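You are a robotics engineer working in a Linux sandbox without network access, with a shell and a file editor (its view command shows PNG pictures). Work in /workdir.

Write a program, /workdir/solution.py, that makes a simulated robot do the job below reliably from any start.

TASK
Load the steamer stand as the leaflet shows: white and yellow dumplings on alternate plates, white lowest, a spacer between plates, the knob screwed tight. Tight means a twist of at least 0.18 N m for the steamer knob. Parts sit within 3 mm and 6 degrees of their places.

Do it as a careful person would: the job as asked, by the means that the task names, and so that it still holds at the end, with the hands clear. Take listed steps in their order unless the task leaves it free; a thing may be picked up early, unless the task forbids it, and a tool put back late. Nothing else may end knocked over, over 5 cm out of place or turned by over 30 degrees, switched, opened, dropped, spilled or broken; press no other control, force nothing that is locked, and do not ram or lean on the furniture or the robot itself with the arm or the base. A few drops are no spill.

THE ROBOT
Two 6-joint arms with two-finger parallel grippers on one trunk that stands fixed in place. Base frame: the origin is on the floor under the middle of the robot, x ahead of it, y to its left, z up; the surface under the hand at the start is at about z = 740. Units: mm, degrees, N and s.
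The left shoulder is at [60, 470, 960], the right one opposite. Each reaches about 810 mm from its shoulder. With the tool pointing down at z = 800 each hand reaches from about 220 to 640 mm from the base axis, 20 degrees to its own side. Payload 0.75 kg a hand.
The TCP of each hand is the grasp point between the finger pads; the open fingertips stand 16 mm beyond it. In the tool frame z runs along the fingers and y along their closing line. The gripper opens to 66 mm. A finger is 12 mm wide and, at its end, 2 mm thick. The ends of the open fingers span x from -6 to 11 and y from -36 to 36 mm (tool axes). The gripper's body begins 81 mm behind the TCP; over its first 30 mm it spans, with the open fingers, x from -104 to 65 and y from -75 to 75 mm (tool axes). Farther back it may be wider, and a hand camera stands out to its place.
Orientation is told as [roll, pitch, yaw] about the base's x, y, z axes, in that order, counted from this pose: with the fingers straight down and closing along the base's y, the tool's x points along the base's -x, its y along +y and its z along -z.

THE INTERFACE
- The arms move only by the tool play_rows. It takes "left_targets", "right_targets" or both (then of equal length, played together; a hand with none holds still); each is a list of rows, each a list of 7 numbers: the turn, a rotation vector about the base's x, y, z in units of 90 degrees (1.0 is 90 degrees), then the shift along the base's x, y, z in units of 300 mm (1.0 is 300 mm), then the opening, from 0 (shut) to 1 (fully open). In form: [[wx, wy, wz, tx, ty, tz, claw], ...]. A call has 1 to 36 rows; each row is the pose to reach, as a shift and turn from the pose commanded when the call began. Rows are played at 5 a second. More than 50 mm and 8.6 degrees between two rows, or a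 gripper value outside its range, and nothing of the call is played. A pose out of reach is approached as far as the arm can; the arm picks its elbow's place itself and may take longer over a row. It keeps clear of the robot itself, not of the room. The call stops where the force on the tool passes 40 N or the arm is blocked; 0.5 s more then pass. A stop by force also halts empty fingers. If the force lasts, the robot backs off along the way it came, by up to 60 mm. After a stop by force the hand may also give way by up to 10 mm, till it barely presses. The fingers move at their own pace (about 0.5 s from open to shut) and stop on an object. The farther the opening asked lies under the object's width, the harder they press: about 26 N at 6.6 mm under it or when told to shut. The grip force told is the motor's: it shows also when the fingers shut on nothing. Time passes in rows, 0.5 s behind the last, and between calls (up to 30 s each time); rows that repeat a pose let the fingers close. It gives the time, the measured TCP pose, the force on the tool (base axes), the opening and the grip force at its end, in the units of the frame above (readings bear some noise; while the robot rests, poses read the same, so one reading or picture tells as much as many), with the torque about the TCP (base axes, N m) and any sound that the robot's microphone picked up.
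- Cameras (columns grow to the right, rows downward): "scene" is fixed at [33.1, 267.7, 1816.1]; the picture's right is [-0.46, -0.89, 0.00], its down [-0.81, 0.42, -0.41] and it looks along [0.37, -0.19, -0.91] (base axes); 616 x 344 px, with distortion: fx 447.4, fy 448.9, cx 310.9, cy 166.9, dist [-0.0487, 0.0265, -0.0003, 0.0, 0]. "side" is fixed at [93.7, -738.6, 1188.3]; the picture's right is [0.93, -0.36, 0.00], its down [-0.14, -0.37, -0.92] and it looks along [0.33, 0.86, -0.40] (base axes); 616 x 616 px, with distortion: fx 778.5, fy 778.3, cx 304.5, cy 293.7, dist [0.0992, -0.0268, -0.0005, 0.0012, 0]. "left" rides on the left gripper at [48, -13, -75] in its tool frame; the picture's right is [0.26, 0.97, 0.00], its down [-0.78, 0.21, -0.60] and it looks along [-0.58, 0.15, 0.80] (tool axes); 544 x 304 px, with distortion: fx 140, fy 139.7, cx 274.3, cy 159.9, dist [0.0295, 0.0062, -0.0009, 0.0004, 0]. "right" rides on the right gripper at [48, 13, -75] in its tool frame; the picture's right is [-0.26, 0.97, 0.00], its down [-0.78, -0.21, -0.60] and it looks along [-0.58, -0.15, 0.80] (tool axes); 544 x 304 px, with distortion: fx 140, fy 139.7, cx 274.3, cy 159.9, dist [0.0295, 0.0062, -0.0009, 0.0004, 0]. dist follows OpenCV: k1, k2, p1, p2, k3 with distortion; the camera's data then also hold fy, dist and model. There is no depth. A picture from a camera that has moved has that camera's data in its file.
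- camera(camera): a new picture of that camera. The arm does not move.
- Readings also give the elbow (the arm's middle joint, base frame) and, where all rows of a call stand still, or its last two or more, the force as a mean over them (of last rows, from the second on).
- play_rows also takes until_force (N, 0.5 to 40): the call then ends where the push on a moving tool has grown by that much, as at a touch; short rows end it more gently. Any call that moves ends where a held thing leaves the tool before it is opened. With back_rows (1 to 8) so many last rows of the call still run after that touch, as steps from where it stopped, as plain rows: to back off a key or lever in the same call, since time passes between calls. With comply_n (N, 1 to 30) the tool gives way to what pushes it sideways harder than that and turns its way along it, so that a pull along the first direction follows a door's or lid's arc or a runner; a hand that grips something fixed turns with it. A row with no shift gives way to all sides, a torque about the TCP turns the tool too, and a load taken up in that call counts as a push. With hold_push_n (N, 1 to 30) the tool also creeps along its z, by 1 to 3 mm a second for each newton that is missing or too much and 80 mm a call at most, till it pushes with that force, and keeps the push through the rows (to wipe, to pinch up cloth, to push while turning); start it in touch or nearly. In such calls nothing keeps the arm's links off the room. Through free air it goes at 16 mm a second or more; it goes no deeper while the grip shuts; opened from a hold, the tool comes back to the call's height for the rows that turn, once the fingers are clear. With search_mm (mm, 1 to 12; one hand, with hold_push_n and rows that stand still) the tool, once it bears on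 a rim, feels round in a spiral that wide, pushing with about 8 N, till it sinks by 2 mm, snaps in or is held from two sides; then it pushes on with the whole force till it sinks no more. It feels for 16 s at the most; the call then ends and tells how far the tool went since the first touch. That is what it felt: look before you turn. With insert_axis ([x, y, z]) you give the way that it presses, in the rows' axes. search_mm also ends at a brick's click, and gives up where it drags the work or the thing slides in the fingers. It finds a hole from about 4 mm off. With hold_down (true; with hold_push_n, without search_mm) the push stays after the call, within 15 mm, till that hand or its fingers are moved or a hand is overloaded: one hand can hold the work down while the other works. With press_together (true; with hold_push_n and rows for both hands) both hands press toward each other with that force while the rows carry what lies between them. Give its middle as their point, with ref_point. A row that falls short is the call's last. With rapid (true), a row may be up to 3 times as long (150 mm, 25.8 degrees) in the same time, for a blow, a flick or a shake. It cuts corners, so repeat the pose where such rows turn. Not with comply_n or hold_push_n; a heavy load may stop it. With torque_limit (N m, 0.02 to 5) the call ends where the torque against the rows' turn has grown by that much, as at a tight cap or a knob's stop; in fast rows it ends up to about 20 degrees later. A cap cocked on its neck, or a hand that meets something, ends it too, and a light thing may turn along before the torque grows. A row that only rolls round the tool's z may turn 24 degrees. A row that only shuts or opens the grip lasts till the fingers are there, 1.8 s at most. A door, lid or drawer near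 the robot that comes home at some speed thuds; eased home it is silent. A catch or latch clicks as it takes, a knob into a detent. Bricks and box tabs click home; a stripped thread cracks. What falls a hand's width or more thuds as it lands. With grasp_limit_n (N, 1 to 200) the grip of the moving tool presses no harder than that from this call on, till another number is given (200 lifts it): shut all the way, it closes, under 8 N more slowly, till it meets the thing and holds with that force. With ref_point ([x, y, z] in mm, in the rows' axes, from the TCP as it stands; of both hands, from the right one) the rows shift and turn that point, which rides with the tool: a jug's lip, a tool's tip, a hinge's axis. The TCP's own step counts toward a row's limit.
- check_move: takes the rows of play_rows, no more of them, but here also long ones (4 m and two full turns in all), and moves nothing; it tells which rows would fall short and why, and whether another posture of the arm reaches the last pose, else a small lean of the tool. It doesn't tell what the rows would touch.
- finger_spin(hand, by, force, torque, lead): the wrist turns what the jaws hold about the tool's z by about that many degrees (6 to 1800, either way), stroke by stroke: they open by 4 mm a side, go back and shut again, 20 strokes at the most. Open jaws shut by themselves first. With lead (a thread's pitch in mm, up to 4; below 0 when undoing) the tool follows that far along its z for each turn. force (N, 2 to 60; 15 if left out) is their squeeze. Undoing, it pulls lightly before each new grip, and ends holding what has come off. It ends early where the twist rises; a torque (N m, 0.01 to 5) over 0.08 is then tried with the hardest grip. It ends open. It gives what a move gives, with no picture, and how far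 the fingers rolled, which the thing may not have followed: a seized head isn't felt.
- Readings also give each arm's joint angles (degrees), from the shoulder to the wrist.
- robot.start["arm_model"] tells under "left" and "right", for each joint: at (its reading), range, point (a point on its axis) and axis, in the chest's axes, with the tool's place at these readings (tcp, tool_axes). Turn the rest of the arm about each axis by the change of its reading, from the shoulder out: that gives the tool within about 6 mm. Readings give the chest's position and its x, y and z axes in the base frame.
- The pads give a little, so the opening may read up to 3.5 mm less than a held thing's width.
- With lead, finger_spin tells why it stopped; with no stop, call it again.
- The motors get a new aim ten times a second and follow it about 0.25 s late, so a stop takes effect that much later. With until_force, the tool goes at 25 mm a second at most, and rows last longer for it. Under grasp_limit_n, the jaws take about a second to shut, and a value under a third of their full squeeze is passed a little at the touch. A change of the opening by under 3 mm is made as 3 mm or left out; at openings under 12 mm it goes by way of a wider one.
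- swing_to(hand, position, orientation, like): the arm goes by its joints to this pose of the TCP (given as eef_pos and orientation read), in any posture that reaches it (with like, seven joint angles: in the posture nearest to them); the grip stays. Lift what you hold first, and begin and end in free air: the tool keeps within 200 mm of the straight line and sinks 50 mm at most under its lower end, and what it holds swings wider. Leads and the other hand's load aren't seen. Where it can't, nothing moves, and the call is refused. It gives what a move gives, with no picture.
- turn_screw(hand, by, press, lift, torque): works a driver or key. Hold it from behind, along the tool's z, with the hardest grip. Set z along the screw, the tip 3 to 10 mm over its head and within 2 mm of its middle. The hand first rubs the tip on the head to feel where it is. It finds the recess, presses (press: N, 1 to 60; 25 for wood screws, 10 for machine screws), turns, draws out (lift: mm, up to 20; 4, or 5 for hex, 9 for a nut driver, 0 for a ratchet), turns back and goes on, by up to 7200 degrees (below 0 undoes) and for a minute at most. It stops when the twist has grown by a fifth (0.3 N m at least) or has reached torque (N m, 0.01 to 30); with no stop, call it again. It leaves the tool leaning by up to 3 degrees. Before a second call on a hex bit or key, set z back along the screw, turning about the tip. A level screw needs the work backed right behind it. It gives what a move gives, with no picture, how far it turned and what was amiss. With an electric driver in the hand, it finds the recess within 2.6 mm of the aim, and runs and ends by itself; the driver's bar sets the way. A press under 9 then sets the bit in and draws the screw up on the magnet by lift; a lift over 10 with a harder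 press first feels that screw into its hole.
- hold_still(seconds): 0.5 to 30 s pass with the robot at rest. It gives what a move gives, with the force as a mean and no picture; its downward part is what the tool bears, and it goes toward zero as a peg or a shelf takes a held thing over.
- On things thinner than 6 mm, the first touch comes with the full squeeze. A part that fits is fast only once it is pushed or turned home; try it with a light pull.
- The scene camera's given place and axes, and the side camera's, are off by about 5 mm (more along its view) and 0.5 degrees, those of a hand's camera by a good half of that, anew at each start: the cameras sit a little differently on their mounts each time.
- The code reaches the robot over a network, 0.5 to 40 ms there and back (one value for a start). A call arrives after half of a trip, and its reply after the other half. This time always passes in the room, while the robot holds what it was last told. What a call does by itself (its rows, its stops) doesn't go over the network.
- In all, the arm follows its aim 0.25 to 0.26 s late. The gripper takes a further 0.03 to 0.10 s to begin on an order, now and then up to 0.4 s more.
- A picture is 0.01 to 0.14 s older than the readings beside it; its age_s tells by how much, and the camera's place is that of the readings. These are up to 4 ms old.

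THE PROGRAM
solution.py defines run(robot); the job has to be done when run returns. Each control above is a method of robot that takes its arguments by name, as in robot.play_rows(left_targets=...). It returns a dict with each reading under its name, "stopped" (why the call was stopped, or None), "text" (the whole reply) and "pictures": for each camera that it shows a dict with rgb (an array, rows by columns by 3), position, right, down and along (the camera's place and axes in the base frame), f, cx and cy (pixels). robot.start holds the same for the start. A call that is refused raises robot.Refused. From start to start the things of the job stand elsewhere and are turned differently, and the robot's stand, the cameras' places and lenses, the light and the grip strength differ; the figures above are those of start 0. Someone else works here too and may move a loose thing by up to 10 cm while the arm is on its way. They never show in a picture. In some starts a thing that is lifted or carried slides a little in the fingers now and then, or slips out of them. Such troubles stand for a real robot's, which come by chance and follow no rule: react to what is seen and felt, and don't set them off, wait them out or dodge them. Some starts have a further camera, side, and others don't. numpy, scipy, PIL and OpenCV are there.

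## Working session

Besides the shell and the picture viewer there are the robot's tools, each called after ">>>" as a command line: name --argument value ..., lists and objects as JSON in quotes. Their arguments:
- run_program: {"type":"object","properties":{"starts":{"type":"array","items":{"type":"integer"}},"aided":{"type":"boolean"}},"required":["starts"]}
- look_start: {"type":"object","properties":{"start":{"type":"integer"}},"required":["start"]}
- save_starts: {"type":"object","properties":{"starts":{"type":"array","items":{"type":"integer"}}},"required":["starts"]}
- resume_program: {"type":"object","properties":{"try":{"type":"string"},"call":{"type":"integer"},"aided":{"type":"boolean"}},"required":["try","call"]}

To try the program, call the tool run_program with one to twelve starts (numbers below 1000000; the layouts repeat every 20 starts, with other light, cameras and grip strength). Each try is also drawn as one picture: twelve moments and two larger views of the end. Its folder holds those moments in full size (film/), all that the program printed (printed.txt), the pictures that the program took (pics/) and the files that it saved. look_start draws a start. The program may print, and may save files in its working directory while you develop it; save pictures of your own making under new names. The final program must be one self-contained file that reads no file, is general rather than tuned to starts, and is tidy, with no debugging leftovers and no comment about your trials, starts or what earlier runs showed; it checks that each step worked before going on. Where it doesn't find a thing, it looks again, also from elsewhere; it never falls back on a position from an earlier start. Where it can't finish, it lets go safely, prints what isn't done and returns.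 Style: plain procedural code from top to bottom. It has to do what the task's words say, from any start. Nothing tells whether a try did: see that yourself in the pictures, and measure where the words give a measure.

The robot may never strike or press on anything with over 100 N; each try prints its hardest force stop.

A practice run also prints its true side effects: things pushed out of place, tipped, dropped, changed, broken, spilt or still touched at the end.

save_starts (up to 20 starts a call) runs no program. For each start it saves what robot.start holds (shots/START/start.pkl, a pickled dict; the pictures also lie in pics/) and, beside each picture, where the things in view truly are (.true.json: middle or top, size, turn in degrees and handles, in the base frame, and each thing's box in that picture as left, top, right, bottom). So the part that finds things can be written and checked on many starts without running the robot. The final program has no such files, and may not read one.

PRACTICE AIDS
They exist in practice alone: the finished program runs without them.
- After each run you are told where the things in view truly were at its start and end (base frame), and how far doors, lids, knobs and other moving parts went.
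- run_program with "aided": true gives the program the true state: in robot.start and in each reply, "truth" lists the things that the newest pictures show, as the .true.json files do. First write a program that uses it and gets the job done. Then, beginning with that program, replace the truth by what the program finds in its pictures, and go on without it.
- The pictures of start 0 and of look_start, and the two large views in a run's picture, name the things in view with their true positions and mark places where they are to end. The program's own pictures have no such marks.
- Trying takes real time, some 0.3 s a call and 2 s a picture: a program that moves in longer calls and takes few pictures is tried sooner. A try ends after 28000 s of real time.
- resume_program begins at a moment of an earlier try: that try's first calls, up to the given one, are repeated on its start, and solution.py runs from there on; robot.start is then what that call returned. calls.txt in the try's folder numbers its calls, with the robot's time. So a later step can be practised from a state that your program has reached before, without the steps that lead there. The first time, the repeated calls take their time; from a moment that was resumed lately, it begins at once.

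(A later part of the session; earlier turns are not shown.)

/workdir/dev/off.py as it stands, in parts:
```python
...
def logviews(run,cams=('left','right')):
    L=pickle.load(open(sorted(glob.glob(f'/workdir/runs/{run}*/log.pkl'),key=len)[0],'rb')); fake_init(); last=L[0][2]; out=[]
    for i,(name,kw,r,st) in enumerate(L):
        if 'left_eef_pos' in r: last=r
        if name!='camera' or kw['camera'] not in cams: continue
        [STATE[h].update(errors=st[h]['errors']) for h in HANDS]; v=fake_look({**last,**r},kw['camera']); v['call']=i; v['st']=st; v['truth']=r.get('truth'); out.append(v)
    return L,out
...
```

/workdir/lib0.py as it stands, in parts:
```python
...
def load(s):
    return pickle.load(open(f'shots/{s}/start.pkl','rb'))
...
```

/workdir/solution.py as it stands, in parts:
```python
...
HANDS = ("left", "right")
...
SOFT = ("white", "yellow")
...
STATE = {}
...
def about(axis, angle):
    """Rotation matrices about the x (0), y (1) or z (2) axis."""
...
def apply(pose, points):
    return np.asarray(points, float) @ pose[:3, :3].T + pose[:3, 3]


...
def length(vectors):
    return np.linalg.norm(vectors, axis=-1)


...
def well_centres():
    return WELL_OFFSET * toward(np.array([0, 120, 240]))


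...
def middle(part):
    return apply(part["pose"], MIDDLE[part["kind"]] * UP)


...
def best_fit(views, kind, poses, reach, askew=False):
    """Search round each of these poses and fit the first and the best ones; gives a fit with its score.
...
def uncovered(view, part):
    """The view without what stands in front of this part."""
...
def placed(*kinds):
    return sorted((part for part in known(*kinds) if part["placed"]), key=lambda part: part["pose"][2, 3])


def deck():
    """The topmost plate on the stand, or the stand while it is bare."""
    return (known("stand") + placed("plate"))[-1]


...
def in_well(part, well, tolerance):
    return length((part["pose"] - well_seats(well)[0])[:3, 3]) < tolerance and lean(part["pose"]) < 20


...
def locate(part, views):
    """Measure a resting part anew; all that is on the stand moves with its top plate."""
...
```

View /workdir/v/end039.png

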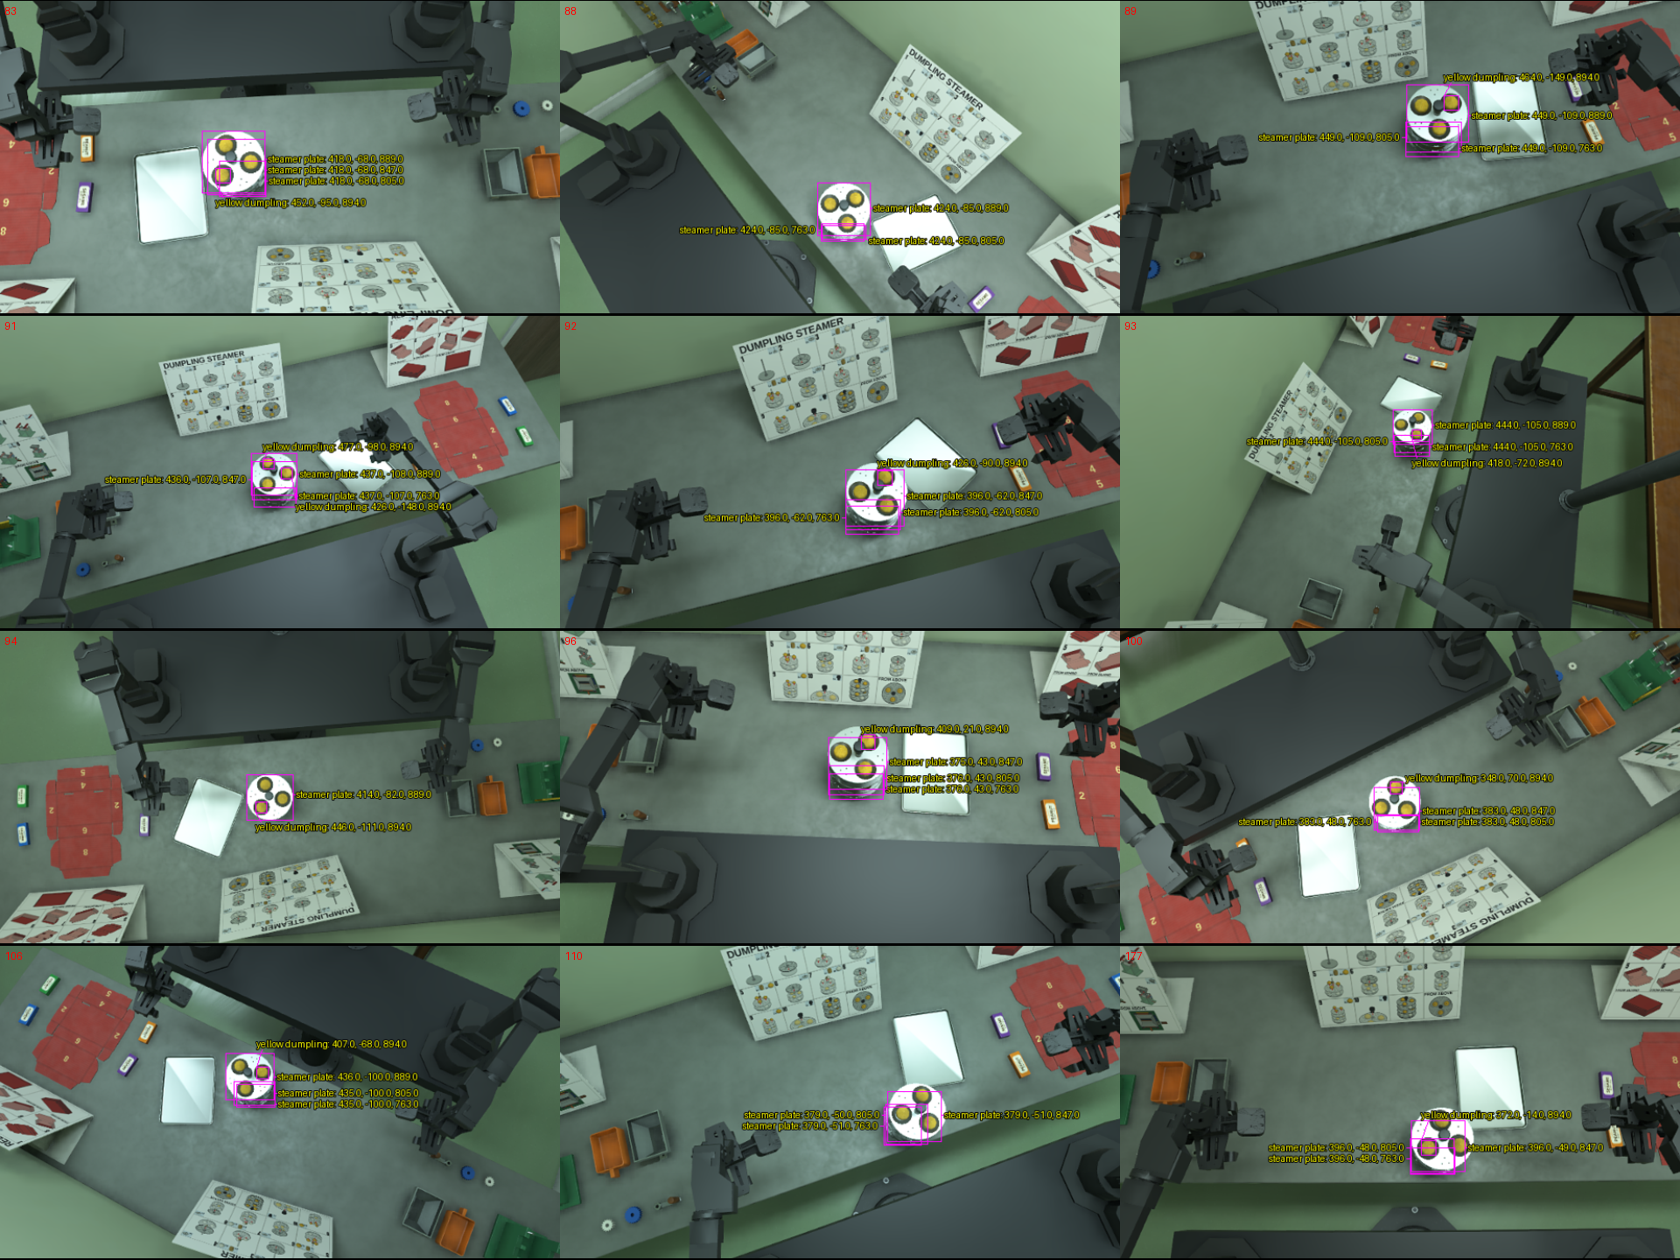

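```bash
cd /workdir && cp solution.py dev/solution_039.py; f=$(ls shots/*/pics/*.true.json | head -1); head -c 700 $f; echo; cat mk.sh; ls dev; cat src/p7_skills.py
```

```text
{"time_s": 0.0, "things": [{"name": "steamer stand", "centre": [384.0, 64.0, 826.0], "size": [132.0, 132.0, 173.0], "yaw": -95.0, "tilt": 0, "foot_top_z": [740.0, 913.0], "box": [217, 81, 272, 141]}, {"name": "steamer plate", "centre": [266.0, 275.0, 754.0], "size": [151.0, 149.0, 29.0], "yaw": -90.0, "tilt": 0, "foot_top_z": [740.0, 769.0], "box": [313, 31, 395, 119]}, {"name": "white dumpling", "centre": [351.0, -130.0, 759.0], "size": [34.0, 33.0, 31.0], "yaw": 5.0, "tilt": 0, "foot_top_z": [744.0, 775.0], "box": [139, 61, 163, 83]}, {"name": "white dumpling", "centre": [330.0, -186.0, 759.0], "size": [34.0, 33.0, 31.0], "yaw": 31.0, "tilt": 0, "foot_top_z": [744.0, 775.0], "box": [99, 36
#!/bin/bash
cd /workdir; cat src/p*.py "$@" dev/wrap.py > solution.py; python -m pyflakes solution.py 2>/dev/null | head; python -c "import ast;ast.parse(open('solution.py').read())"
a1.pkl
a1.py
a2.pkl
a2.py
a3.py
a4.py
a5.py
a6.py
a7.py
b1.py
b2.py
b3.py
base.py
c1.py
c2.py
c3.py
c4.py
c5.py
c6.py
c7.py
cal0.py
cen1.pkl
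cen10.pkl
cen11.pkl
cen17.pkl
cen2.pkl
cen4.pkl
cen6.pkl
cen9.pkl
chk039.py
d1.py
d2.py
d3.py
d4.py
d5.py
d6.py
d7.py
dr.py
drop.py
drop2.py
e1.py
e10.py
e2.py
e3.py
e4.py
e5.py
e6.py
e6lib.py
e7.py
e8.py
e9.py
err0.pkl
err1.pkl
err10.pkl
err11.pkl
err17.pkl
err2.pkl
err4.pkl
err6.pkl
err9.pkl
f1.py
g1.py
g2.py
g3.py
g4.py
g5.py
g6.py
h1.py
h2.py
h3.py
h4.py
h5.py
h6.py
h7.py
h8.py
h9.py
i1.py
i2.py
i3.py
i4.py
i5.py
j1.py
j2.py
j3.py
k1.py
k2.py
k3.py
k4.py
knobtop.pkl
lg.py
lib0.py
m1.py
m2.py
m3.py
m4.py
m5.py
m6.py
m7.py
m8.py
m9.py
n1.py
n2.py
n3.py
of.py
off.py
ok_left.npy
ok_right.npy
pv.py
res.py
rot.py
sim.py
sim2.py
sim3.py
sim4.py
slim
slim.py
slips.py
solution_032.py
solution_038.py
solution_039.py
src_032
src_038
state0.pkl
state1.pkl
state10.pkl
state11.pkl
state12.pkl
state13.pkl
state14.pkl
state15.pkl
state16.pkl
state17.pkl
state18.pkl
state19.pkl
state2.pkl
state3.pkl
state4.pkl
state5.pkl
state6.pkl
state7.pkl
state8.pkl
state9.pkl
states.py
sub.py
vis0.py
wrap.py


# ---------------------------------------------------------- handling parts

def gauge(hand, view):
    """Measure how the held part sits in the fingers."""
    arm = STATE[hand]
    kind, grip = arm["holds"]["kind"], arm["grip"]
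    local = dict(view, pose=np.linalg.inv(tool_pose(hand, view["joints"])) @ view["pose"])
    shifts = grid(9, 1.5).reshape(-1, 3)[:, [0, 2, 1]]
    angles = (0, -5, 5, -10, 10) if kind == "plate" else (0,)
    poses = [frame([0, 0, 0], about(1, pitch)) @ grip @ frame([0, 0, 0], about(2, yaw))
             for pitch in angles for yaw in angles]
    scores = np.array([match(local, kind, pose, shifts) for pose in poses]) - 0.02 * length(shifts)
    i, j = np.unravel_index(scores.argmax(), scores.shape)
    spread = [3, 3, 3, 4, 4, 4] if kind == "plate" else [2, 1, 2, 0.5, 0.5 if kind in SOFT else 3, 0.5]
    fits = [fit([local], kind, guess, spread, (4, 3, 2, 1.5)) for guess in (grip, shifted(poses[i], shifts[j]))]
    found = fits[int(fits[1]["share"] > fits[0]["share"] + 0.1)]
    print("  gauge", len(LOG) - 1, found["pose"][:3, 3] - grip[:3, 3], turn_vector(found["pose"][:3, :3] @ grip[:3, :3].T), "share %.2f %.2f" % (fits[0]["share"], fits[1]["share"]), "width", arm["width"])  # DEBUG
    if found["share"] > 0.4:
        arm["grip"] = found["pose"]
    arm["holds"]["pose"] = tool_pose(hand) @ arm["grip"]


def seize(part, goals, rise, tilts=TILTS, hands=HANDS):
    """Shut a hand on a part so that it can be brought to one of these goals. Gives that hand."""
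    kind = part["kind"]
    STATE["busy"] = part
    for _ in range(4):
        hand, grasp = plan(part, grasps(part, tilts), goals, rise, hands)[:2]
        require(hand, f"no hand gets at the {NAME[kind]}")
        print("== take", kind, len(LOG), hand, "head %.0f tilt %.0f" % (bearing(np.cross(UP, grasp[:3, 1])), np.degrees(np.arcsin(grasp[2, 0]))))  # DEBUG
        arm, before = STATE[hand], part["pose"]
        park(OTHER[hand])
        travel(hand, shifted(grasp, headroom(part) * UP), room_at(hand, kind, grasp, obstacles(part))[0])
        confirm(part, [look(hand)])
        grasp = part["pose"] @ np.linalg.inv(before) @ grasp
        if apart(before, part["pose"]) < 5 and length(turn_vector(part["pose"][:3, :3] @ before[:3, :3].T)) < 10:
            break
    else:
        raise RuntimeError(f"the {NAME[kind]} cannot be made out")
    descend(hand, grasp, (22, 8, 0), leeway=10 * (kind == "stand"))
    set_opening(hand, 0, 3, grasp_limit_n=SQUEEZE.get(kind, 200))
    print("  width", arm["width"])  # DEBUG
    gripped = 0.72 < arm["width"] / GRIP_WIDTH[kind] < 1.15 + 0.1 * skew(part, grasp)
    require(gripped, f"the fingers missed the {NAME[kind]}")
    grip = np.linalg.inv(tool_pose(hand)) @ part["pose"]
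    grip[1, 3] -= apply(grip, MIDDLE[kind] * UP)[1]
    arm.update(holds=part, grip=grip, source=(tool_pose(hand), part["pose"]))
    return hand


def take(part, goals, rise, tilts=TILTS, hands=HANDS):
    hand = seize(part, goals, rise, tilts, hands)
    part["placed"] = False
    STATE[hand]["load"] = WEIGHT.get(part["kind"], 0.0)
    glide(hand, shifted(tool_pose(hand), HOVER * UP))
    gauge(hand, look(hand))
    return hand


def holding_at(hand, goal):
    """The tool pose at which the held part has this pose."""
    return goal @ np.linalg.inv(STATE[hand]["grip"])


def carry(hand, goals, rise):
    """Bring the held part over the best of its goals. Gives that goal and the view from there."""
    part = STATE[hand]["holds"]
    goal = plan(part, tool_pose(hand)[None], goals, rise, [hand])[2]
    require(goal is not None, f"the {NAME[part['kind']]} sits too badly in the fingers")
    travel(hand, shifted(holding_at(hand, goal), rise * UP))
    view = look(hand)
    gauge(hand, view)
    return goal, view


def let_go(hand, goal):
    arm = STATE[hand]
    part = arm["holds"]
    part["pose"] = goal
    arm.update(holds=None, load=0.0)
    opening = room_at(hand, part["kind"], tool_pose(hand), obstacles(part))[0]
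    # A plate turns at the least touch, so the fingers must not open as far as the wall of its well.
    set_opening(hand, GRIP_WIDTH[part["kind"]] + 3 if part["kind"] in SOFT else opening, 3)
    glide(hand, shifted(tool_pose(hand), max(headroom(part), HOVER) * UP), 25)


def set_down(hand, goals):
    """Bring the held part onto the best of its goals, let it go and see where it has come to rest."""
    arm, before = STATE[hand], deck()["pose"]
    part = arm["holds"]
    goal, view = carry(hand, goals, HOVER)
    on_stand = apart(goal, before) < PLATE_RADIUS
    if on_stand:
        confirm(deck(), [view])
        goal = deck()["pose"] @ np.linalg.inv(before) @ goal
    place = holding_at(hand, goal)
    descend(hand, place, (20, 6), 0.9)
    arm["load"] = 0.0
    glide(hand, place, 4, free=False)
    print("  set down", (tool_pose(hand) - place)[:3, 3])  # DEBUG
    let_go(hand, goal)
    view = look(hand)
    if on_stand:
        confirm(deck(), [view])
    confirm(part, [view])


def free_spots(part, keep_clear=(), hands=HANDS):
    """Some places on the bare table with room round this part, the nearest and handiest first."""
    spots = (np.r_[STATE["table"].mean((0, 1)), TABLE] + grid(750, 10)).reshape(-1, 3)
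    spots = spots[inside(STATE["table"], spots) > 0]
    radius = RADIUS[part["kind"]]
    room = np.minimum(-inside(STATE["tray"], spots), inside(STATE["table"], spots) + 15) - radius
    for other in [*STATE["parts"], *keep_clear]:
        if other is not part:
            extent = PLATE_RADIUS + 25 if other["kind"] == "stand" else RADIUS[other["kind"]]
            room = np.minimum(room, length((spots - middle(other))[:, :2]) - radius - extent)
    reaches = [from_shoulder(hand, spots) for hand in hands]
    if len(hands) == 1 or lean(part["pose"]) > 20:
        too_far = np.min(reaches, axis=0) - UPRIGHT_REACH + 20
    else:
        too_far = np.max(reaches, axis=0) - LEANING_REACH + 50
    costs = length(spots - middle(part)) + 12 * np.maximum(35 - room, 0) + 2 * np.maximum(too_far, 0)
    for pose in STATE["failed"]:
        costs += 100 * (apart(frame(spots), pose) < 40)
    roomy = room > np.clip(room.max() - 5, 0, 12)
    spots, chosen = spots[roomy][np.argsort(costs[roomy])], []
    while len(spots) and len(chosen) < 8:
        chosen.append(spots[0])
        spots = spots[length(spots - spots[0]) > 20 + 8 * len(chosen)]
    return chosen


def inside(polygon, spots):
    return np.array([cv2.pointPolygonTest(polygon, (float(x), float(y)), True) for x, y, _ in spots])


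def put_aside(hand):
    """Set the held part on a free spot or, failing that, back where it was taken from."""
    part = STATE[hand]["holds"]
    axes = part["pose"][:3, :3] if lean(part["pose"]) > 20 else np.eye(3)
    for spot in free_spots(part) + free_spots(part, hands=[hand]):
        goals = resting(part["kind"], spot, about(2, YAWS) @ axes)
        if plan(part, tool_pose(hand)[None], goals, HOVER, [hand])[0]:
            set_down(hand, goals)
            return
    grasp, pose = STATE[hand]["source"]
    droop = pose[2, 3] - apply(grasp @ STATE[hand]["grip"], part_points(part))[:, 2].min()
    travel(hand, shifted(grasp, HOVER * UP))
    glide(hand, shifted(grasp, max(droop * (lean(pose) < 20), 2) * UP), 6, free=False)
    let_go(hand, pose)


def move(part, spots, axes):
    """Put a part down, with one of these sets of axes, at the first spot to which a hand brings it with ease."""
    require(spots, "the table has no free spot")
    ways = []
    for spot in spots:
        goals = resting(part["kind"], spot, axes)
        ways.append((plan(part, grasps(part, ANY_TILTS), goals, HOVER)[3] + 0.2 * len(ways), len(ways), goals))
        if ways[-1][0] < 4:
            break
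    cost, _, goals = min(ways)
    if cost < np.inf:
        set_down(take(part, goals, HOVER, ANY_TILTS), goals)
    return cost < np.inf


def rightings(part):
    """Sets of axes toward upright to which one grip may turn a part, the widest turn first."""
    axes = part["pose"][:3, :3]
    angles = {min(lean(axes), most) for most in (92, 105 if part["kind"] in SOFT else 92)}
    return [about(2, YAWS) @ turn(angle * toward(bearing(axes[:, 2]) - 90)) @ axes for angle in sorted(angles)[::-1]]


def lay_handy(part, keep_clear):
    """Lay a fallen part down elsewhere, turned so that it can be righted from there."""
    for hand in sorted(HANDS, key=lambda hand: from_shoulder(hand, middle(part))):
        for spot in free_spots(part, keep_clear, [hand])[:5]:
            poses = resting(part["kind"], spot, about(2, YAWS[::2]) @ part["pose"][:3, :3])
            if plan(part, grasps(part, ANY_TILTS), poses, HOVER)[0]:
                goals = resting(part["kind"], spot, rightings(part)[-1])
                costs = np.array([plan(there, grasps(there, ANY_TILTS), goals, HOVER, [hand])[3]
                                  for there in (supposed(part, pose) for pose in poses)])
                if costs.min() < 7 and move(part, [spot], poses[costs < costs.min() + 0.7, :3, :3]):
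                    return True
    return False


def stand_up(part, keep_clear=()):
    """Set a small part upright on a free spot, laying it down in between where one grip won't do."""
    for _ in range(6):
        STATE["busy"] = part
        spots, axes = free_spots(part, keep_clear), part["pose"][:3, :3]
        if (any(move(part, spots, goal) for goal in rightings(part))
                or lean(axes) > 20 and (lay_handy(part, keep_clear) or move(part, spots, about(2, YAWS) @ axes))):
            if part["kind"] in SOFT and lean(axes) > 20:
                examine(part)
            if lean(part["pose"]) < 20:
                return
        else:
            make_room(part)
    raise RuntimeError(f"the {NAME[part['kind']]} could not be set upright")


def hand_over(part, goals, rise, tilts, hands):
    """Bring a part to where a hand that gets at its goals can take it: into an empty well or onto the table.

    If no hand gets it there in one go, it changes hands on the way.
    """
    there, axes, handy = supposed(part, goals[0]), about(2, YAWS), []
    hand = plan(there, grasps(there, tilts), goals[:1], rise, hands)[0]
    require(hand, f"no hand gets at the place for the {NAME[part['kind']]}")
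    wells = [well_seats(well)[0, :3, 3] for well in well_centres()
             if part["kind"] in SOFT and not any(in_well(other, well, 30) for other in lying_on(deck()))]
    spots = free_spots(part, hands=[hand])
    for spot in sorted(wells, key=lambda spot: length(spot - middle(part))) + spots:
        there = supposed(part, frame(spot))
        if plan(there, grasps(there, tilts), goals, rise, hands)[0]:
            handy.append(spot)
            if move(part, [spot], axes):
                return
    for spot in spots + free_spots(part) if handy else ():
        there = supposed(part, frame(spot))
        if plan(there, grasps(there, ANY_TILTS), frame(handy[0], axes), HOVER)[0] and move(part, [spot], axes):
            move(part, handy, axes)
            return


def ready(kind, goals, rise, tilts=TILTS, hands=HANDS):
    """A loose part of this kind near the goals, upright and where it can be taken."""
    parts = sorted(loose(kind), key=lambda part: apart(part["pose"], goals[0]))
    require(parts, f"no {NAME[kind]} is in sight")
    costs = []
    for part in parts[:3]:
        if lean(part["pose"]) > 20:
            stand_up(part)
        costs.append(plan(part, grasps(part, tilts), goals, rise, hands)[3])
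        if costs[-1] < 1.5 or apart(part["pose"], deck()["pose"]) < PLATE_RADIUS:
            break
    if min(costs) == np.inf:
        hand_over(parts[0], goals, rise, tilts, hands)
    return parts[np.argmin(costs)]


def feel_round(radius, count):
    """Level offsets to try one after the other: none at first, then ever wider ones."""
    return radius * np.linspace(0, 1, count)[:, None] ** 0.5 * toward(137.5 * np.arange(count))


def sinks(hand, pose):
    """Lower the tool gently to this pose. Tells whether it got there."""
    miss = glide(hand, pose, 4, free=False)
    print("  in", len(LOG) - 1, miss)  # DEBUG
    return miss[2] < 4


def enter(hand, mouth):
    """Ease the held part over the rod's thin end and then over the shoulder below that."""
    if not sinks(hand, shifted(mouth, -7 * UP)):
        return False
    for aside in feel_round(1.5, 5):
        if aside.any():
            glide(hand, shifted(mouth, aside - 4 * UP), 4, free=False)
        if sinks(hand, shifted(mouth, aside - 16 * UP)):
            return True
    return False


def thread(hand, goal, watch):
    """Lower the held part over the rod to its seat, feeling round for the rod if need be."""
    part = STATE[hand]["holds"]
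    entry = TABLE + ROD_TOP - goal[2, 3]
    for aside in feel_round(3.5, 12):
        mouth = holding_at(hand, shifted(goal, aside + entry * UP))
        descend(hand, mouth, (12, 5), 0.8)
        watch_stand(watch)
        if enter(hand, mouth):
            break
        glide(hand, shifted(mouth, 16 * UP))
        gauge(hand, look(hand))
    else:
        raise RuntimeError(f"the {part['kind']} does not go onto the rod")
    watch_stand(watch)
    place = holding_at(hand, goal)
    for height in np.linspace(entry - 16, 5, int(entry / 50) + 2)[1:] if entry > 25 else ():
        require(glide(hand, shifted(place, height * UP), 10)[2] < 6, f"the {part['kind']} jams on the rod")
    if not sinks(hand, place):
        # From a little above its seat a part slides home by itself.
        above = glide(hand, shifted(place, -2 * UP), 4, free=False)[2]
        require(above < 11, f"the {part['kind']} does not reach its seat")
    part["placed"] = True
    let_go(hand, goal)


def inspect(hand):
    """A picture with the fingers out of the way, in which the stand is measured."""
    if STATE[hand]["width"] < FULL_OPENING - 3:
        set_opening(hand, FULL_OPENING)
    view = look(hand)
    confirm(deck(), [view])
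    return view
```

```bash
cd /workdir && cat src/p2_vision.py; cat dev/wrap.py; sed -n '/^def locate/,/^def /p;/^def confirm/,/^def /p;/^def in_well/,/^def /p;/^def well_seats/,/^def /p;/^def uncovered/,/^def /p;/^def shift_stand/,/^def /p;/^def look(/,/^def /p' solution.py; cat dev/off.py
```

```text
# ---------------------------------------------------------------- pictures

def look(hand):
    """A new picture from a hand, with its camera's data and the channels that parts are found in."""
    arm = STATE[hand]
    picture = STATE["robot"].camera(camera=hand)["pictures"][hand]
    axes = np.array([picture["right"], picture["down"], picture["along"]], float).T
    read = frame(picture["position"], turn(turn_vector(axes)))
    arm["mounts"].append(np.linalg.inv(forward(hand, arm["joints"])) @ read)
    mount = np.median(arm["mounts"][:9], axis=0)
    mount[:3, :3] = turn(turn_vector(mount[:3, :3]))
    rgb = np.asarray(picture["rgb"], np.float32)
    view = {"hand": hand, "mount": mount, "joints": inverse(hand, read @ np.linalg.inv(mount)),
            "focal": np.array([picture["f"], picture.get("fy", picture["f"])], float),
            "centre": np.array([picture["cx"], picture["cy"]], float) - 0.5,
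            "distortion": np.array(picture.get("dist", np.zeros(5)), float),
            "free": np.pad(np.ones(np.subtract(rgb.shape[:2], 4), np.float32), 2)}
    view["pose"] = camera_pose(view, arm["errors"])
    hide_fingers(view)
    brightness = rgb.mean(2)
    plain = rgb[(brightness > 50) & (rgb.max(2) < 240) & (np.ptp(rgb, axis=2) < 0.35 * brightness)]
    if len(plain) > 100:
        rgb = rgb / np.median(plain / plain.mean(1, keepdims=True), axis=0)
    view["grey"] = cv2.GaussianBlur(brightness, (0, 0), 0.6)
    gold = np.minimum(rgb[..., 0], 2.5 * rgb[..., 1] - rgb[..., 0]) - rgb[..., 2]
    view["gold"] = cv2.GaussianBlur(gold, (0, 0), 0.6)
    view["gain"] = 8 / np.sqrt(cv2.GaussianBlur(brightness, (0, 0), 2.0) + 5)
    return view


def project(view, points):
    local = (np.asarray(points, float) - view["pose"][:3, 3]) @ view["pose"][:3, :3]
    x, y = np.moveaxis(local[..., :2] / np.maximum(local[..., 2:], 1.0), -1, 0)
    k1, k2, p1, p2, k3 = view["distortion"]
    r2 = np.minimum(x * x + y * y, 6.0)
    gain = 1 + r2 * (k1 + r2 * (k2 + r2 * k3)) + np.clip(2 * (p1 * y + p2 * x), -0.1, 0.1)
    return np.stack([x * gain + p2 * r2, y * gain + p1 * r2], -1) * view["focal"] + view["centre"]


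def sample(image, pixels):
    return map_coordinates(image, [pixels[..., 1], pixels[..., 0]], order=1)


def hide(view, points):
    """Leave the outline of these points out of all searches in this view."""
    pixels = np.clip(project(view, points), -3000, 3000).round().astype(np.int32)
    hull = cv2.convexHull(pixels)
    cv2.fillConvexPoly(view["free"], hull, 0)
    cv2.polylines(view["free"], [hull], True, 0, 2)


def finger_corners(opening):
    """The corners of the fingers in the tool frame: finger by section by corner."""
    return np.array([[[(x, side * (opening / 2 + y), z) for x in xs for y in ys] for z, xs, ys in FINGER]
                     for side in (-1, 1)])


def hide_fingers(view):
    hand = view["hand"]
    for finger in apply(tool_pose(hand, view["joints"]), finger_corners(STATE[hand]["width"])):
        for lower, upper in zip(finger, finger[1:]):
            hide(view, np.vstack([lower, upper]))


# ------------------------------------------------------ outlines of the parts

def ring(centre, radius, count):
    """Points of a level circle: rows of place, tangent and outward direction."""
    out = toward(np.arange(count) * 360 / count)
    return np.stack([np.add(centre, radius * out), np.cross(UP, out), out], 1)


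def well_centres():
    return WELL_OFFSET * toward(np.array([0, 120, 240]))


def steam_holes():
    return np.array([radius * toward(between + aside) + PLATE_FLAT * UP for between in (60, 180, 300)
                     for radius, aside in ((48, 0), (61, -8), (61, 8))])


def silhouette(profile, eye):
    """The visible outline of a turned solid, seen from eye in the solid's own frame."""
    corners = np.array([(0, profile[0][1]), *profile, (0, profile[-1][1])], float)
    normals = unit(np.diff(corners, axis=0)[:, ::-1] * [1, -1])
    pieces = []
    for i in range(1, len(corners) - 1):
        radius, height = corners[i]
        points = ring(height * UP, radius, int(np.clip(4 * radius, 20, 72)))
        sight = eye - points[:, 0]
        sight = np.stack([(sight * points[:, 2]).sum(1), sight[:, 2]], 1)
        pieces.append(points[(sight @ normals[i - 1] > 0) != (sight @ normals[i] > 0)])
        if normals[i, 0] < 0.05:
            continue
        cosine = (radius + (height - eye[2]) * normals[i, 1] / normals[i, 0]) / (length(eye[:2]) + 1e-6)
        if abs(cosine) < 1:
            for sign in (-1, 1):
                out = toward(bearing(eye) + sign * np.degrees(np.arccos(cosine)))
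                start, end = [r * out + h * UP for r, h in corners[i:i + 2]]
                count = int(round(length(np.cross(end - start, unit(eye - start))) / 1.5))
                line = [[start + (end - start) * (k + 0.5) / count, unit(end - start), out]
                        for k in range(count)]
                pieces.append(np.reshape(line, (-1, 3, 3)))
    points = np.concatenate(pieces)
    steps = np.arange(1.5, 30, 1.5)[:, None, None]
    ray = points[:, 0] + steps * unit(eye - points[:, 0])
    depth = np.interp(ray[..., 2], corners[1:-1, 1], corners[1:-1, 0], 0, 0) - length(ray[..., :2])
    return points[depth.max(0) < 0.15]


def outline(kind, pose, view):
    """Points on the edges that a part shows: places, pixels and outward normals in the picture."""
    if kind == "plate":
        points = np.concatenate([ring((PLATE_FLAT - 0.8) * UP, PLATE_RADIUS, 36)]
                                + [ring(c + PLATE_FLAT * UP, WELL_RADIUS, 30) for c in well_centres()])
    else:
        eye = apply(np.linalg.inv(pose), view["pose"][:3, 3])
        mouths = [ring(height * UP, -radius, 36) for radius, height, facing in BORES.get(kind, [])
                  if facing * unit(eye - height * UP)[2] > 0.4]
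        points = np.concatenate([silhouette(PROFILE[kind], eye)] + mouths)
    places = apply(pose, points[:, 0])
    pixels = project(view, places)
    along = project(view, places + 0.1 * points[:, 1] @ pose[:3, :3].T) - pixels
    out = project(view, places + 0.1 * points[:, 2] @ pose[:3, :3].T) - pixels
    normals = unit(along[:, ::-1] * [1, -1])
    return places, pixels, normals * np.where((normals * out).sum(1) < 0, -1, 1)[:, None]


def edge_strength(view, kind, pixels, normals):
    """How sharply the picture changes across these points, in the way that this kind would."""
    inner, outer = pixels - 0.7 * normals, pixels + 0.7 * normals
    grey, gold = [weight and weight * (sample(view[channel], inner) - sample(view[channel], outer))
                  for channel, weight in zip(("grey", "gold"), CONTRAST.get(kind, (1, 0)))]
    return -grey if kind == "knob" else gold if kind == "yellow" else np.hypot(grey, np.maximum(gold, 0))


def match(view, kind, pose, shifts, most=70):
    """From 0 to 1, how well the picture shows the part's outline at each of these shifts."""
    places, _, normals = outline(kind, pose, view)
    keep = np.unique(np.linspace(0, len(places) - 1, most).astype(int))
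    pixels = project(view, places[keep] + shifts[..., None, :])
    across = np.maximum(edge_strength(view, kind, pixels, normals[keep]), 0)
    along = edge_strength(view, kind, pixels, normals[keep, ::-1] * [1, -1])
    free = sample(view["free"], pixels)
    noise = (2.5 if kind in FLAT else 5.0) / (sample(view["gain"], pixels) + 0.01)
    votes = free * (across ** 2 - along ** 2) / (across ** 2 + along ** 2 + noise ** 2)
    return votes.sum(-1) / np.maximum(free.sum(-1), 0.55 * len(keep))


def shading(view, pose):
    """From 0 to 1, how much better a dumpling at this pose explains its light and shade than a ball would."""
    centre, axis = apply(pose, MIDDLE["white"] * UP), pose[:3, 2]
    corners = np.array([(0, 0), *DUMPLING]) - (0, MIDDLE["white"])
    latitudes, slopes = bearing(corners), bearing(np.diff(corners, axis=0)) - 90
    disc = grid(0.8, 0.06)[length(grid(0.8, 0.06)) < 0.8]
    eye = unit(view["pose"][:3, 3] - centre)
    rays = (disc + np.outer(np.sqrt(1 - length(disc) ** 2), UP)) @ turn(180 * unit(eye + UP))
    latitude = np.degrees(np.arcsin(np.clip(rays @ axis, -1, 1)))
    knots = np.r_[latitudes[1] - 2, latitudes[1] + 2, (latitudes[1:-1] + latitudes[2:]) / 2]
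    facing = toward(np.interp(latitude, knots, np.r_[slopes[:2], slopes[1:]]))
    normals = facing[:, :1] * unit(rays - np.outer(rays @ axis, axis)) + facing[:, 1:2] * axis
    pixels = project(view, centre + np.interp(latitude, latitudes, length(corners))[:, None] * rays)
    free = sample(view["free"], pixels) > 0.99
    if free.sum() < 100:
        return 0.0
    grey, (x, y, _) = sample(view["grey"], pixels[free]), disc[free].T
    ball = np.c_[np.ones(len(x)), x, y, x * x, x * y, y * y]
    rests = [np.var(grey - terms @ np.linalg.lstsq(terms, grey, rcond=None)[0]) + 0.01
             for terms in (ball, np.c_[ball, normals[free]])]
    return 1 - rests[1] / rests[0]


def pixel_slopes(view, places, origin):
    """How the pixels of these points move as their part shifts and turns: n by 2 by 6."""
    moves = np.concatenate([np.broadcast_to(np.eye(3)[:, None], (3,) + places.shape),
                            np.radians(np.cross(np.eye(3)[:, None], places - origin))])
    return np.moveaxis(project(view, places + 0.01 * moves) - project(view, places), 0, -1) / 0.01


def edge_offsets(view, kind, pose, reach):
    """Equations from the edges found within reach of the outline, and how many were sought."""
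    places, pixels, normals = outline(kind, pose, view)
    steps = np.arange(-reach, reach + 0.01, 0.1)
    probes = pixels[:, None] + steps[:, None] * normals[:, None]
    strength = edge_strength(view, kind, probes, normals[:, None])
    strength *= sample(view["gain"], pixels)[:, None]
    strength = cv2.GaussianBlur(strength, (13, 1), 3, borderType=cv2.BORDER_REPLICATE)
    peaks = np.zeros_like(strength)
    inner = strength[:, 1:-1]
    peaks[:, 1:-1] = inner * (inner >= strength[:, :-2]) * (inner >= strength[:, 2:])
    peaks *= (sample(view["free"], probes) > 0.99) * (1 - 0.6 * (steps / reach) ** 2)
    sought = sample(view["free"], pixels) > 0.99
    found = sought & (peaks.max(1) > 2.5)
    slopes = np.einsum("ni,nij->nj", normals, pixel_slopes(view, places, pose[:3, 3]))
    weights = np.minimum(peaks.max(1) / 10, 1)
    rows = np.c_[slopes, np.ones(len(places)), steps[peaks.argmax(1)], weights]
    return rows[found], sought.sum()


def hole_offsets(view, pose, reach):
    """Equations from a plate's steam holes."""
    if "spots" not in view:
        view["spots"] = (cv2.GaussianBlur(view["grey"], (0, 0), 2.0) - view["grey"]) * view["gain"]
    places = apply(pose, steam_holes())
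    shifts = grid(reach + 0.5, 0.25)[..., :2].reshape(-1, 2)
    rows = []
    for pixel, slopes in zip(project(view, places), pixel_slopes(view, places, pose[:3, 3])):
        depth = sample(view["spots"], pixel + shifts)
        if depth.max() < 3 or sample(view["free"], pixel + shifts).min() < 0.99:
            continue
        core = np.maximum(depth - 0.6 * depth.max(), 0)
        core *= length(shifts - shifts[depth.argmax()]) < 2
        rows.append(np.c_[slopes, np.zeros(2), core @ shifts / core.sum(), np.full(2, 6.0)])
    return np.reshape(rows, (-1, 9))


def fit(views, kind, guess, spread, reaches=(3, 2, 1.5, 1.5)):
    """Fit a part's outline to the views; spread tells how far the guess may be off (6 values).

    Gives the pose, the share of the outline that was met and the information matrix of the pose.
    """
    prior = np.diag(1 / (np.append(spread, 0.3) + 1e-4) ** 2)
    change = np.zeros(7)
    for reach in reaches:
        pose = nudged(guess, change)
        found = [edge_offsets(view, kind, pose, reach) for view in views]
        edges = np.concatenate([rows for rows, _ in found])
        holes = [hole_offsets(view, pose, reach) for view in views if kind == "plate"]
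        rows = np.concatenate([edges] + holes)
        slopes, offsets = rows[:, :7], rows[:, 7] + rows[:, :6] @ change[:6]
        for scale in (reach, reach / 2, reach / 3, reach / 4):
            weights = 2 * rows[:, 8] / (1 + ((offsets - slopes @ change) / scale) ** 2)
            information = slopes.T @ (slopes * weights[:, None])
            change = np.linalg.solve(information + prior, slopes.T @ (weights * offsets))
    sought = sum(count for _, count in found)
    met = (abs(offsets - slopes @ change)[:len(edges)] < 0.7).sum()
    swell = np.outer(information[6, :6], information[6, :6]) / (information + prior)[6, 6]
    return {"kind": kind, "pose": nudged(guess, change), "share": met / max(sought, 12),
            "information": information[:6, :6] - swell}




# ======== development wrapper ========
import copy, pickle, time, traceback
np.set_printoptions(suppress=True, precision=2, linewidth=200)
LOG = []
def small(p): return {'kind': p['kind'], 'pose': p['pose'].copy(), 'placed': p.get('placed')}
class Logged:
    def __init__(self, robot):
        self.robot = robot; self.start = robot.start; self.Refused = robot.Refused
        LOG.append(('start', {}, self.slim(robot.start), {}))
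    def slim(self, r):
        return {k: v for k, v in r.items() if k not in ('scene', 'side', 'left', 'right')}
    def __getattr__(self, name):
        def call(**kw):
            r = getattr(self.robot, name)(**kw)
            st = {h: {k: (v.copy() if hasattr(v, 'copy') else v) for k, v in STATE[h].items() if k != 'mounts'} for h in HANDS}
            for h in HANDS: st[h]['holds'] = st[h]['holds'] and small(st[h]['holds'])
            if name == 'camera':
                st['parts'] = [small(p) for p in STATE['parts']]
                [p.pop('sightings', 0) for p in STATE['parts']]; st['full'] = copy.deepcopy({k: v for k, v in STATE.items() if k not in ('robot', 'watch')})
            LOG.append((name, kw, self.slim(r), st))
            if r.get('stopped'): print('  [call %d %s stopped: %s]' % (len(LOG) - 1, name, r['stopped']))
            return r
        return call
_run = run
def run(robot):
    t = time.process_time()
    import io, sys, contextlib
    buf = io.StringIO()
    try:
        with contextlib.redirect_stdout(buf): _run(Logged(robot))
    except Exception: traceback.print_exc(limit=-4, file=sys.stdout); traceback.print_exc(file=buf)
    finally:
        open('trace.txt', 'w').write(buf.getvalue())
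        print(*[l[:110] for l in buf.getvalue().splitlines() if l[:1].isupper()][-8:], sep='\n')
        pickle.dump(LOG, open('log.pkl', 'wb'))
        print('calls', len(LOG), 'pics', sum(l[0] == 'camera' for l in LOG), 'cpu %.0f' % (time.process_time() - t))
def look(hand):
    """A new picture from a hand, with its camera's data and the channels that parts are found in."""
    arm = STATE[hand]
    picture = STATE["robot"].camera(camera=hand)["pictures"][hand]
    axes = np.array([picture["right"], picture["down"], picture["along"]], float).T
    read = frame(picture["position"], turn(turn_vector(axes)))
    arm["mounts"].append(np.linalg.inv(forward(hand, arm["joints"])) @ read)
    mount = np.median(arm["mounts"][:9], axis=0)
    mount[:3, :3] = turn(turn_vector(mount[:3, :3]))
    rgb = np.asarray(picture["rgb"], np.float32)
    view = {"hand": hand, "mount": mount, "joints": inverse(hand, read @ np.linalg.inv(mount)),
            "focal": np.array([picture["f"], picture.get("fy", picture["f"])], float),
            "centre": np.array([picture["cx"], picture["cy"]], float) - 0.5,
            "distortion": np.array(picture.get("dist", np.zeros(5)), float),
            "free": np.pad(np.ones(np.subtract(rgb.shape[:2], 4), np.float32), 2)}
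    view["pose"] = camera_pose(view, arm["errors"])
    hide_fingers(view)
    brightness = rgb.mean(2)
    plain = rgb[(brightness > 50) & (rgb.max(2) < 240) & (np.ptp(rgb, axis=2) < 0.35 * brightness)]
    if len(plain) > 100:
        rgb = rgb / np.median(plain / plain.mean(1, keepdims=True), axis=0)
    view["grey"] = cv2.GaussianBlur(brightness, (0, 0), 0.6)
    gold = np.minimum(rgb[..., 0], 2.5 * rgb[..., 1] - rgb[..., 0]) - rgb[..., 2]
    view["gold"] = cv2.GaussianBlur(gold, (0, 0), 0.6)
    view["gain"] = 8 / np.sqrt(cv2.GaussianBlur(brightness, (0, 0), 2.0) + 5)
    return view


def project(view, points):
def uncovered(view, part):
    """The view without what stands in front of this part."""
    eye, spot = view["pose"][:3, 3], middle(part)
    in_front = []
    for other in STATE["parts"]:
        if part["kind"] in FLAT:
            nearer = middle(other)[2] > spot[2] + 1
        elif other["kind"] in FLAT:
            nearer = other["pose"][2, 3] > spot[2] - 5
        else:
            nearer = length(middle(other) - eye) < length(spot - eye)
        if nearer and other is not part:
            in_front.append(other)
    return masked(view, in_front)


def shown(view, part):
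def shift_stand(pose, turning):
    """Take it that the stand's top now has this pose. All on the stand went along, and these parts turned too."""
    top = deck()
    before, after = [frame(p[:3, 3] * [1, 1, 0], about(2, bearing(p[:3, 0]))) for p in (top["pose"], pose)]
    for part in STATE["parts"]:
        if any(part is other for other in [top, *turning]):
            part["pose"] = after @ np.linalg.inv(before) @ part["pose"]
        elif part["placed"] or part["kind"] == "stand":
            part["pose"] = shifted(part["pose"], (after - before)[:3, 3])


def next_seat(kind, yaws):
def well_seats(well):
    return frame(apply(deck()["pose"], well + WELL_FLOOR * UP), about(2, YAWS))


def in_well(part, well, tolerance):
def in_well(part, well, tolerance):
    return length((part["pose"] - well_seats(well)[0])[:3, 3]) < tolerance and lean(part["pose"]) < 20


def overlap(part, other):
def locate(part, views):
    """Measure a resting part anew; all that is on the stand moves with its top plate."""
    kind, before = part["kind"], part["pose"]
    yaws = [0, -5, 5, -10, 10, -15, 15, -20, 20] if kind == "plate" else [0]
    views = [uncovered(view, part) for view in views]
    found = best_fit(views, kind, before @ frame([0, 0, 0], about(2, yaws)), 8)
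    if kind not in FLAT + SOFT and (lean(before) > 20 or found["score"] < 0.7):
        found = best_fit(views, kind, [before, *resting(kind, footing(part), ways_to_rest(kind))], 9)
    faint = found["score"] + 0.3 * found["share"] < 0.53 or kind in FLAT and found["share"] < 0.45
    if faint or kind in SOFT and not right_colour(views[0], found):
        return False
    if kind == "spacer" and found["pose"][:3, 2] @ before[:3, 2] < -0.5:
        found["pose"] = found["pose"] @ frame(2 * MIDDLE[kind] * UP, about(0, 180))
    if kind != "plate":
        # A round part shows no turn about its own axis.
        found["pose"][:3, :3] = found["pose"][:3, :3] @ about(2, bearing(before[:3, 0] @ found["pose"][:3, :3]))
    if part is deck():
        shift_stand(found["pose"], lying_on(deck()))
    part["pose"] = shifted(found["pose"], (footing(part) - footing(found)) * UP)
    return True


def confirm(part, views):
def confirm(part, views):
    """Make sure that a part is where it should be; if not, it has to be sought."""
    if not locate(part, views):
        if part is not deck():
            forget(part)
        raise RuntimeError(f"the {NAME[part['kind']]} is not where it should be")


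def watch_stand(before):
"""offline helpers: load the sources, replay recorded pictures"""
import pickle, glob, numpy as np, cv2, types, json
np.set_printoptions(suppress=True,precision=2,linewidth=200)
for f in sorted(glob.glob('/workdir/src/p*.py')): exec(compile(open(f).read(),f,'exec'))
LOG=[]
def fake_init():
    STATE.clear()
    for h in HANDS: STATE[h]={'mounts':[],'holds':None,'errors':np.zeros(18)}
    STATE['parts']=[]; STATE['sightings']=[]; STATE['marks']=[]
def fake_look(r,cam):
    for h in HANDS:
        STATE[h]['joints']=inverse(h,frame(r[h+'_eef_pos'],Rotation.from_euler('xyz',r[h+'_orientation'],degrees=True).as_matrix()@about(1,180)))
        STATE[h]['width']=r[h+'_grip_width']
    STATE["robot"]=types.SimpleNamespace(camera=lambda camera:r,Refused=KeyError)
    v=look(cam); v['raw']=r['pictures'][cam]['rgb']; return v
def overlay(v,items,centre=None,half=40,size=400,gamma=.8):
    if centre is None: centre=outline(*items[0],v)[1].mean(0)
    Z=size/2/half; M=np.array([[1/Z,0,centre[0]-half],[0,1/Z,centre[1]-half]])
    im=cv2.warpAffine(v['raw'],M,(size,size),flags=cv2.INTER_CUBIC|cv2.WARP_INVERSE_MAP); im=(255*(im/255.)**gamma).astype(np.uint8)
    fr=cv2.warpAffine(v['free'],M,(size,size),flags=cv2.INTER_LINEAR|cv2.WARP_INVERSE_MAP)
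    im[fr<.5,2]=np.minimum(im[fr<.5,2].astype(int)+45,255)
    for k,p in items:
        for u in (outline(k,p,v)[1]-centre+half)*Z:
            if abs(u).max()<5000: cv2.circle(im,(int(round(u[0])),int(round(u[1]))),1,(255,0,0),-1)
    return im
def sheet(ims,n,name='v/a.png'):
    ims=list(ims)
    while len(ims)%n: ims.append(ims[0]*0)
    cv2.imwrite('/workdir/'+name,np.vstack([np.hstack(ims[i:i+n]) for i in range(0,len(ims),n)])[...,::-1])
def logviews(run,cams=('left','right')):
    L=pickle.load(open(sorted(glob.glob(f'/workdir/runs/{run}*/log.pkl'),key=len)[0],'rb')); fake_init(); last=L[0][2]; out=[]
    for i,(name,kw,r,st) in enumerate(L):
        if 'left_eef_pos' in r: last=r
        if name!='camera' or kw['camera'] not in cams: continue
        [STATE[h].update(errors=st[h]['errors']) for h in HANDS]; v=fake_look({**last,**r},kw['camera']); v['call']=i; v['st']=st; v['truth']=r.get('truth'); out.append(v)
    return L,out
def label(im,t):
    im=im.copy(); cv2.putText(im,str(t),(3,14),0,.45,(255,255,0),1); return im
def surveyed(run):
    """views of a run's first survey, with the final calibration and state"""
    L,V=logviews(run); 
    k=next(i for i,v in enumerate(V) if i>=24); st=V[k]['st']
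    if 'full' in st: STATE.update(st['full'])
    else: STATE['parts']=st['parts']; [STATE[h].update(errors=st[h]['errors']) for h in HANDS]
    for v in V[:24]: v['pose']=camera_pose(v,STATE[v['hand']]['errors'])
    return V[:24]
```

```bash
cd /workdir && sed -n '/^def best_fit/,/^def /p;/^def resting/,/^def /p;/^def footing/,/^def /p' solution.py; nproc; free -g | head -2; cat > dev/o1.py <<'E'
import sys; exec(open('/workdir/dev/off.py').read())
import copy, io, contextlib
run=sys.argv[1]
L,V=logviews(run)
rec=[]
for v in V:
    full=v['st']['full']; STATE['parts']=copy.deepcopy(full['parts'])
    for k in ('table','tray'):
        if k in full: STATE[k]=full[k]
    if not placed('plate') or any(v['st'][h]['holds'] for h in HANDS): continue
    top=deck()
    if length(v['pose'][:3,3]-middle(top))>230: continue
    ds=[(i,p) for i,p in enumerate(STATE['parts']) if p['kind'] in SOFT and any(in_well(p,w,8) for w in well_centres())]
    if not ds: continue
    with contextlib.redirect_stdout(io.StringIO()):
        if not locate(top,[v]): continue
        for i,p in ds:
            f=best_fit([uncovered(v,p)],p['kind'],[p['pose']],8)
            loc=apply(np.linalg.inv(top['pose']),f['pose'][:3,3]); k=length(well_centres()-loc).argmin()
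            R=about(2,120*k)
            eye=apply(np.linalg.inv(top['pose']),v['pose'][:3,3])-well_centres()[k]
            rec.append((len(placed('plate'))-1,k,v['call'],p['placed'],(loc-well_centres()[k])@R,eye@R,f['share'],f['score'],np.sqrt(np.diag(np.linalg.inv(f['information'][:2,:2]+1e-3*np.eye(2)))).max()))
pickle.dump(rec,open(f'/tmp/o1_{run}.pkl','wb'))
E
for s in 85 80 82 84; do python dev/o1.py 038_start$s & done; wait; python - <<'E'
import pickle,numpy as np
np.set_printoptions(suppress=True,precision=1,linewidth=200)
rec=pickle.load(open('/tmp/o1_038_start85.pkl','rb'))
for key in sorted({r[:2] for r in rec}):
    print(key,' '.join("%d%s%s"%(r[2],'' if r[3] else '!',r[4][:2]) for r in rec if r[:2]==key and r[6]>0.85 and r[8]<0.3))
E
```

```text
def resting(kind, spot, axes):
    """The poses with these axes in which a part rests on a level spot."""
    radii, heights = np.transpose(PROFILE.get(kind, [(0, 0)]))
    axis = axes[..., 2]
    lowest = (heights * axis[..., 2:] - radii * length(axis[..., :2])[..., None]).min(-1, keepdims=True)
    return frame(spot - heights[-1] / 2 * axis * [1, 1, 0] - lowest * UP, axes)


def footing(part):
def footing(part):
    """The spot on which a part rests."""
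    return part["pose"][:3, 3] - resting(part["kind"], np.zeros(3), part["pose"][:3, :3])[:3, 3]


def ways_to_rest(kind, yaw=0.0):
def best_fit(views, kind, poses, reach, askew=False):
    """Search round each of these poses and fit the first and the best ones; gives a fit with its score.

    A part that lies askew on other things may be at any height and lean.
    """
    pixel = length(views[0]["pose"][:3, 3] - poses[0][:3, 3]) / views[0]["focal"][0]
    shifts = grid(reach, np.clip(pixel, 1.0, 1.5)).reshape(-1, 3)
    scores = np.array([sum(match(view, kind, pose, shifts) for view in views) for pose in poses])
    fits = []
    for k in {0, *np.argsort(-scores.max(1))[:3]}:
        fallen = lean(poses[k]) > 20
        turns = [12 * askew, 12 * askew, 8 * (kind == "plate" or fallen)]
        found = fit(views, kind, shifted(poses[k], shifts[scores[k].argmax()]),
                    [4, 4, 4 if askew else 0.3, *turns], (2, 1.5, 1.5))
        found["score"] = np.mean([match(view, kind, found["pose"], np.zeros(3), 200) for view in views])
        fits.append((found["score"] + 0.3 * found["share"] - 0.08 * fallen, k, found))
    return max(fits)[2]


def detect(view, kind, floor=TABLE):
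2
               total        used        free      shared  buff/cache   available
Mem:               3           0           3           0           0           3
(0, np.int64(0)) 234![-0.5  0.3]
(0, np.int64(1)) 194![-0.8 -0.7] 214[-1.7 -0.5] 234[-1.5 -1. ]
(0, np.int64(2)) 214![-0.8  1. ] 234[-1.  1.]
(1, np.int64(0)) 356![ 0.4 -0.3] 377[ 0.1 -0.9] 379[ 0.1 -0.9] 393[ 0.1 -0.9] 395[ 0. -1.] 409[ 0.1 -0.9]
(1, np.int64(1)) 335![-0.2 -0.3] 356[-0.2 -0.7]
(1, np.int64(2)) 377![1.3 2.2] 379![1.3 2. ] 393![1.4 2.2] 395![1.5 2.3] 409![-0.1  0.3]
(2, np.int64(0)) 538![ 0.3 -0.5] 542[ 1.2 -1.4]
(2, np.int64(1)) 499![-1.2  0.2]
(2, np.int64(2)) 520![-0.1 -0.7] 542[ 0.2 -0.8]
(3, np.int64(0)) 610![-0.2  0.3] 627[-0.8 -0.3] 669[-0.8  0.3] 682[-0.7  0.4] 699[-0.4  0.1] 713[-0.4  0.1] 726[-0.3  0.2] 745[-0.4 -0.1] 771[-1.5 -1. ]
(3, np.int64(1)) 590![0.  0.9] 627[-0.2  1. ] 669[-1.1  1.2] 682[-1.1  1. ] 699[-1.4  1.1] 713[-1.5  1. ] 726[-1.4  0.9] 745[-1.5  1.1] 771[-1.9  2.2]
(3, np.int64(2)) 627![0.1 0.6]
```

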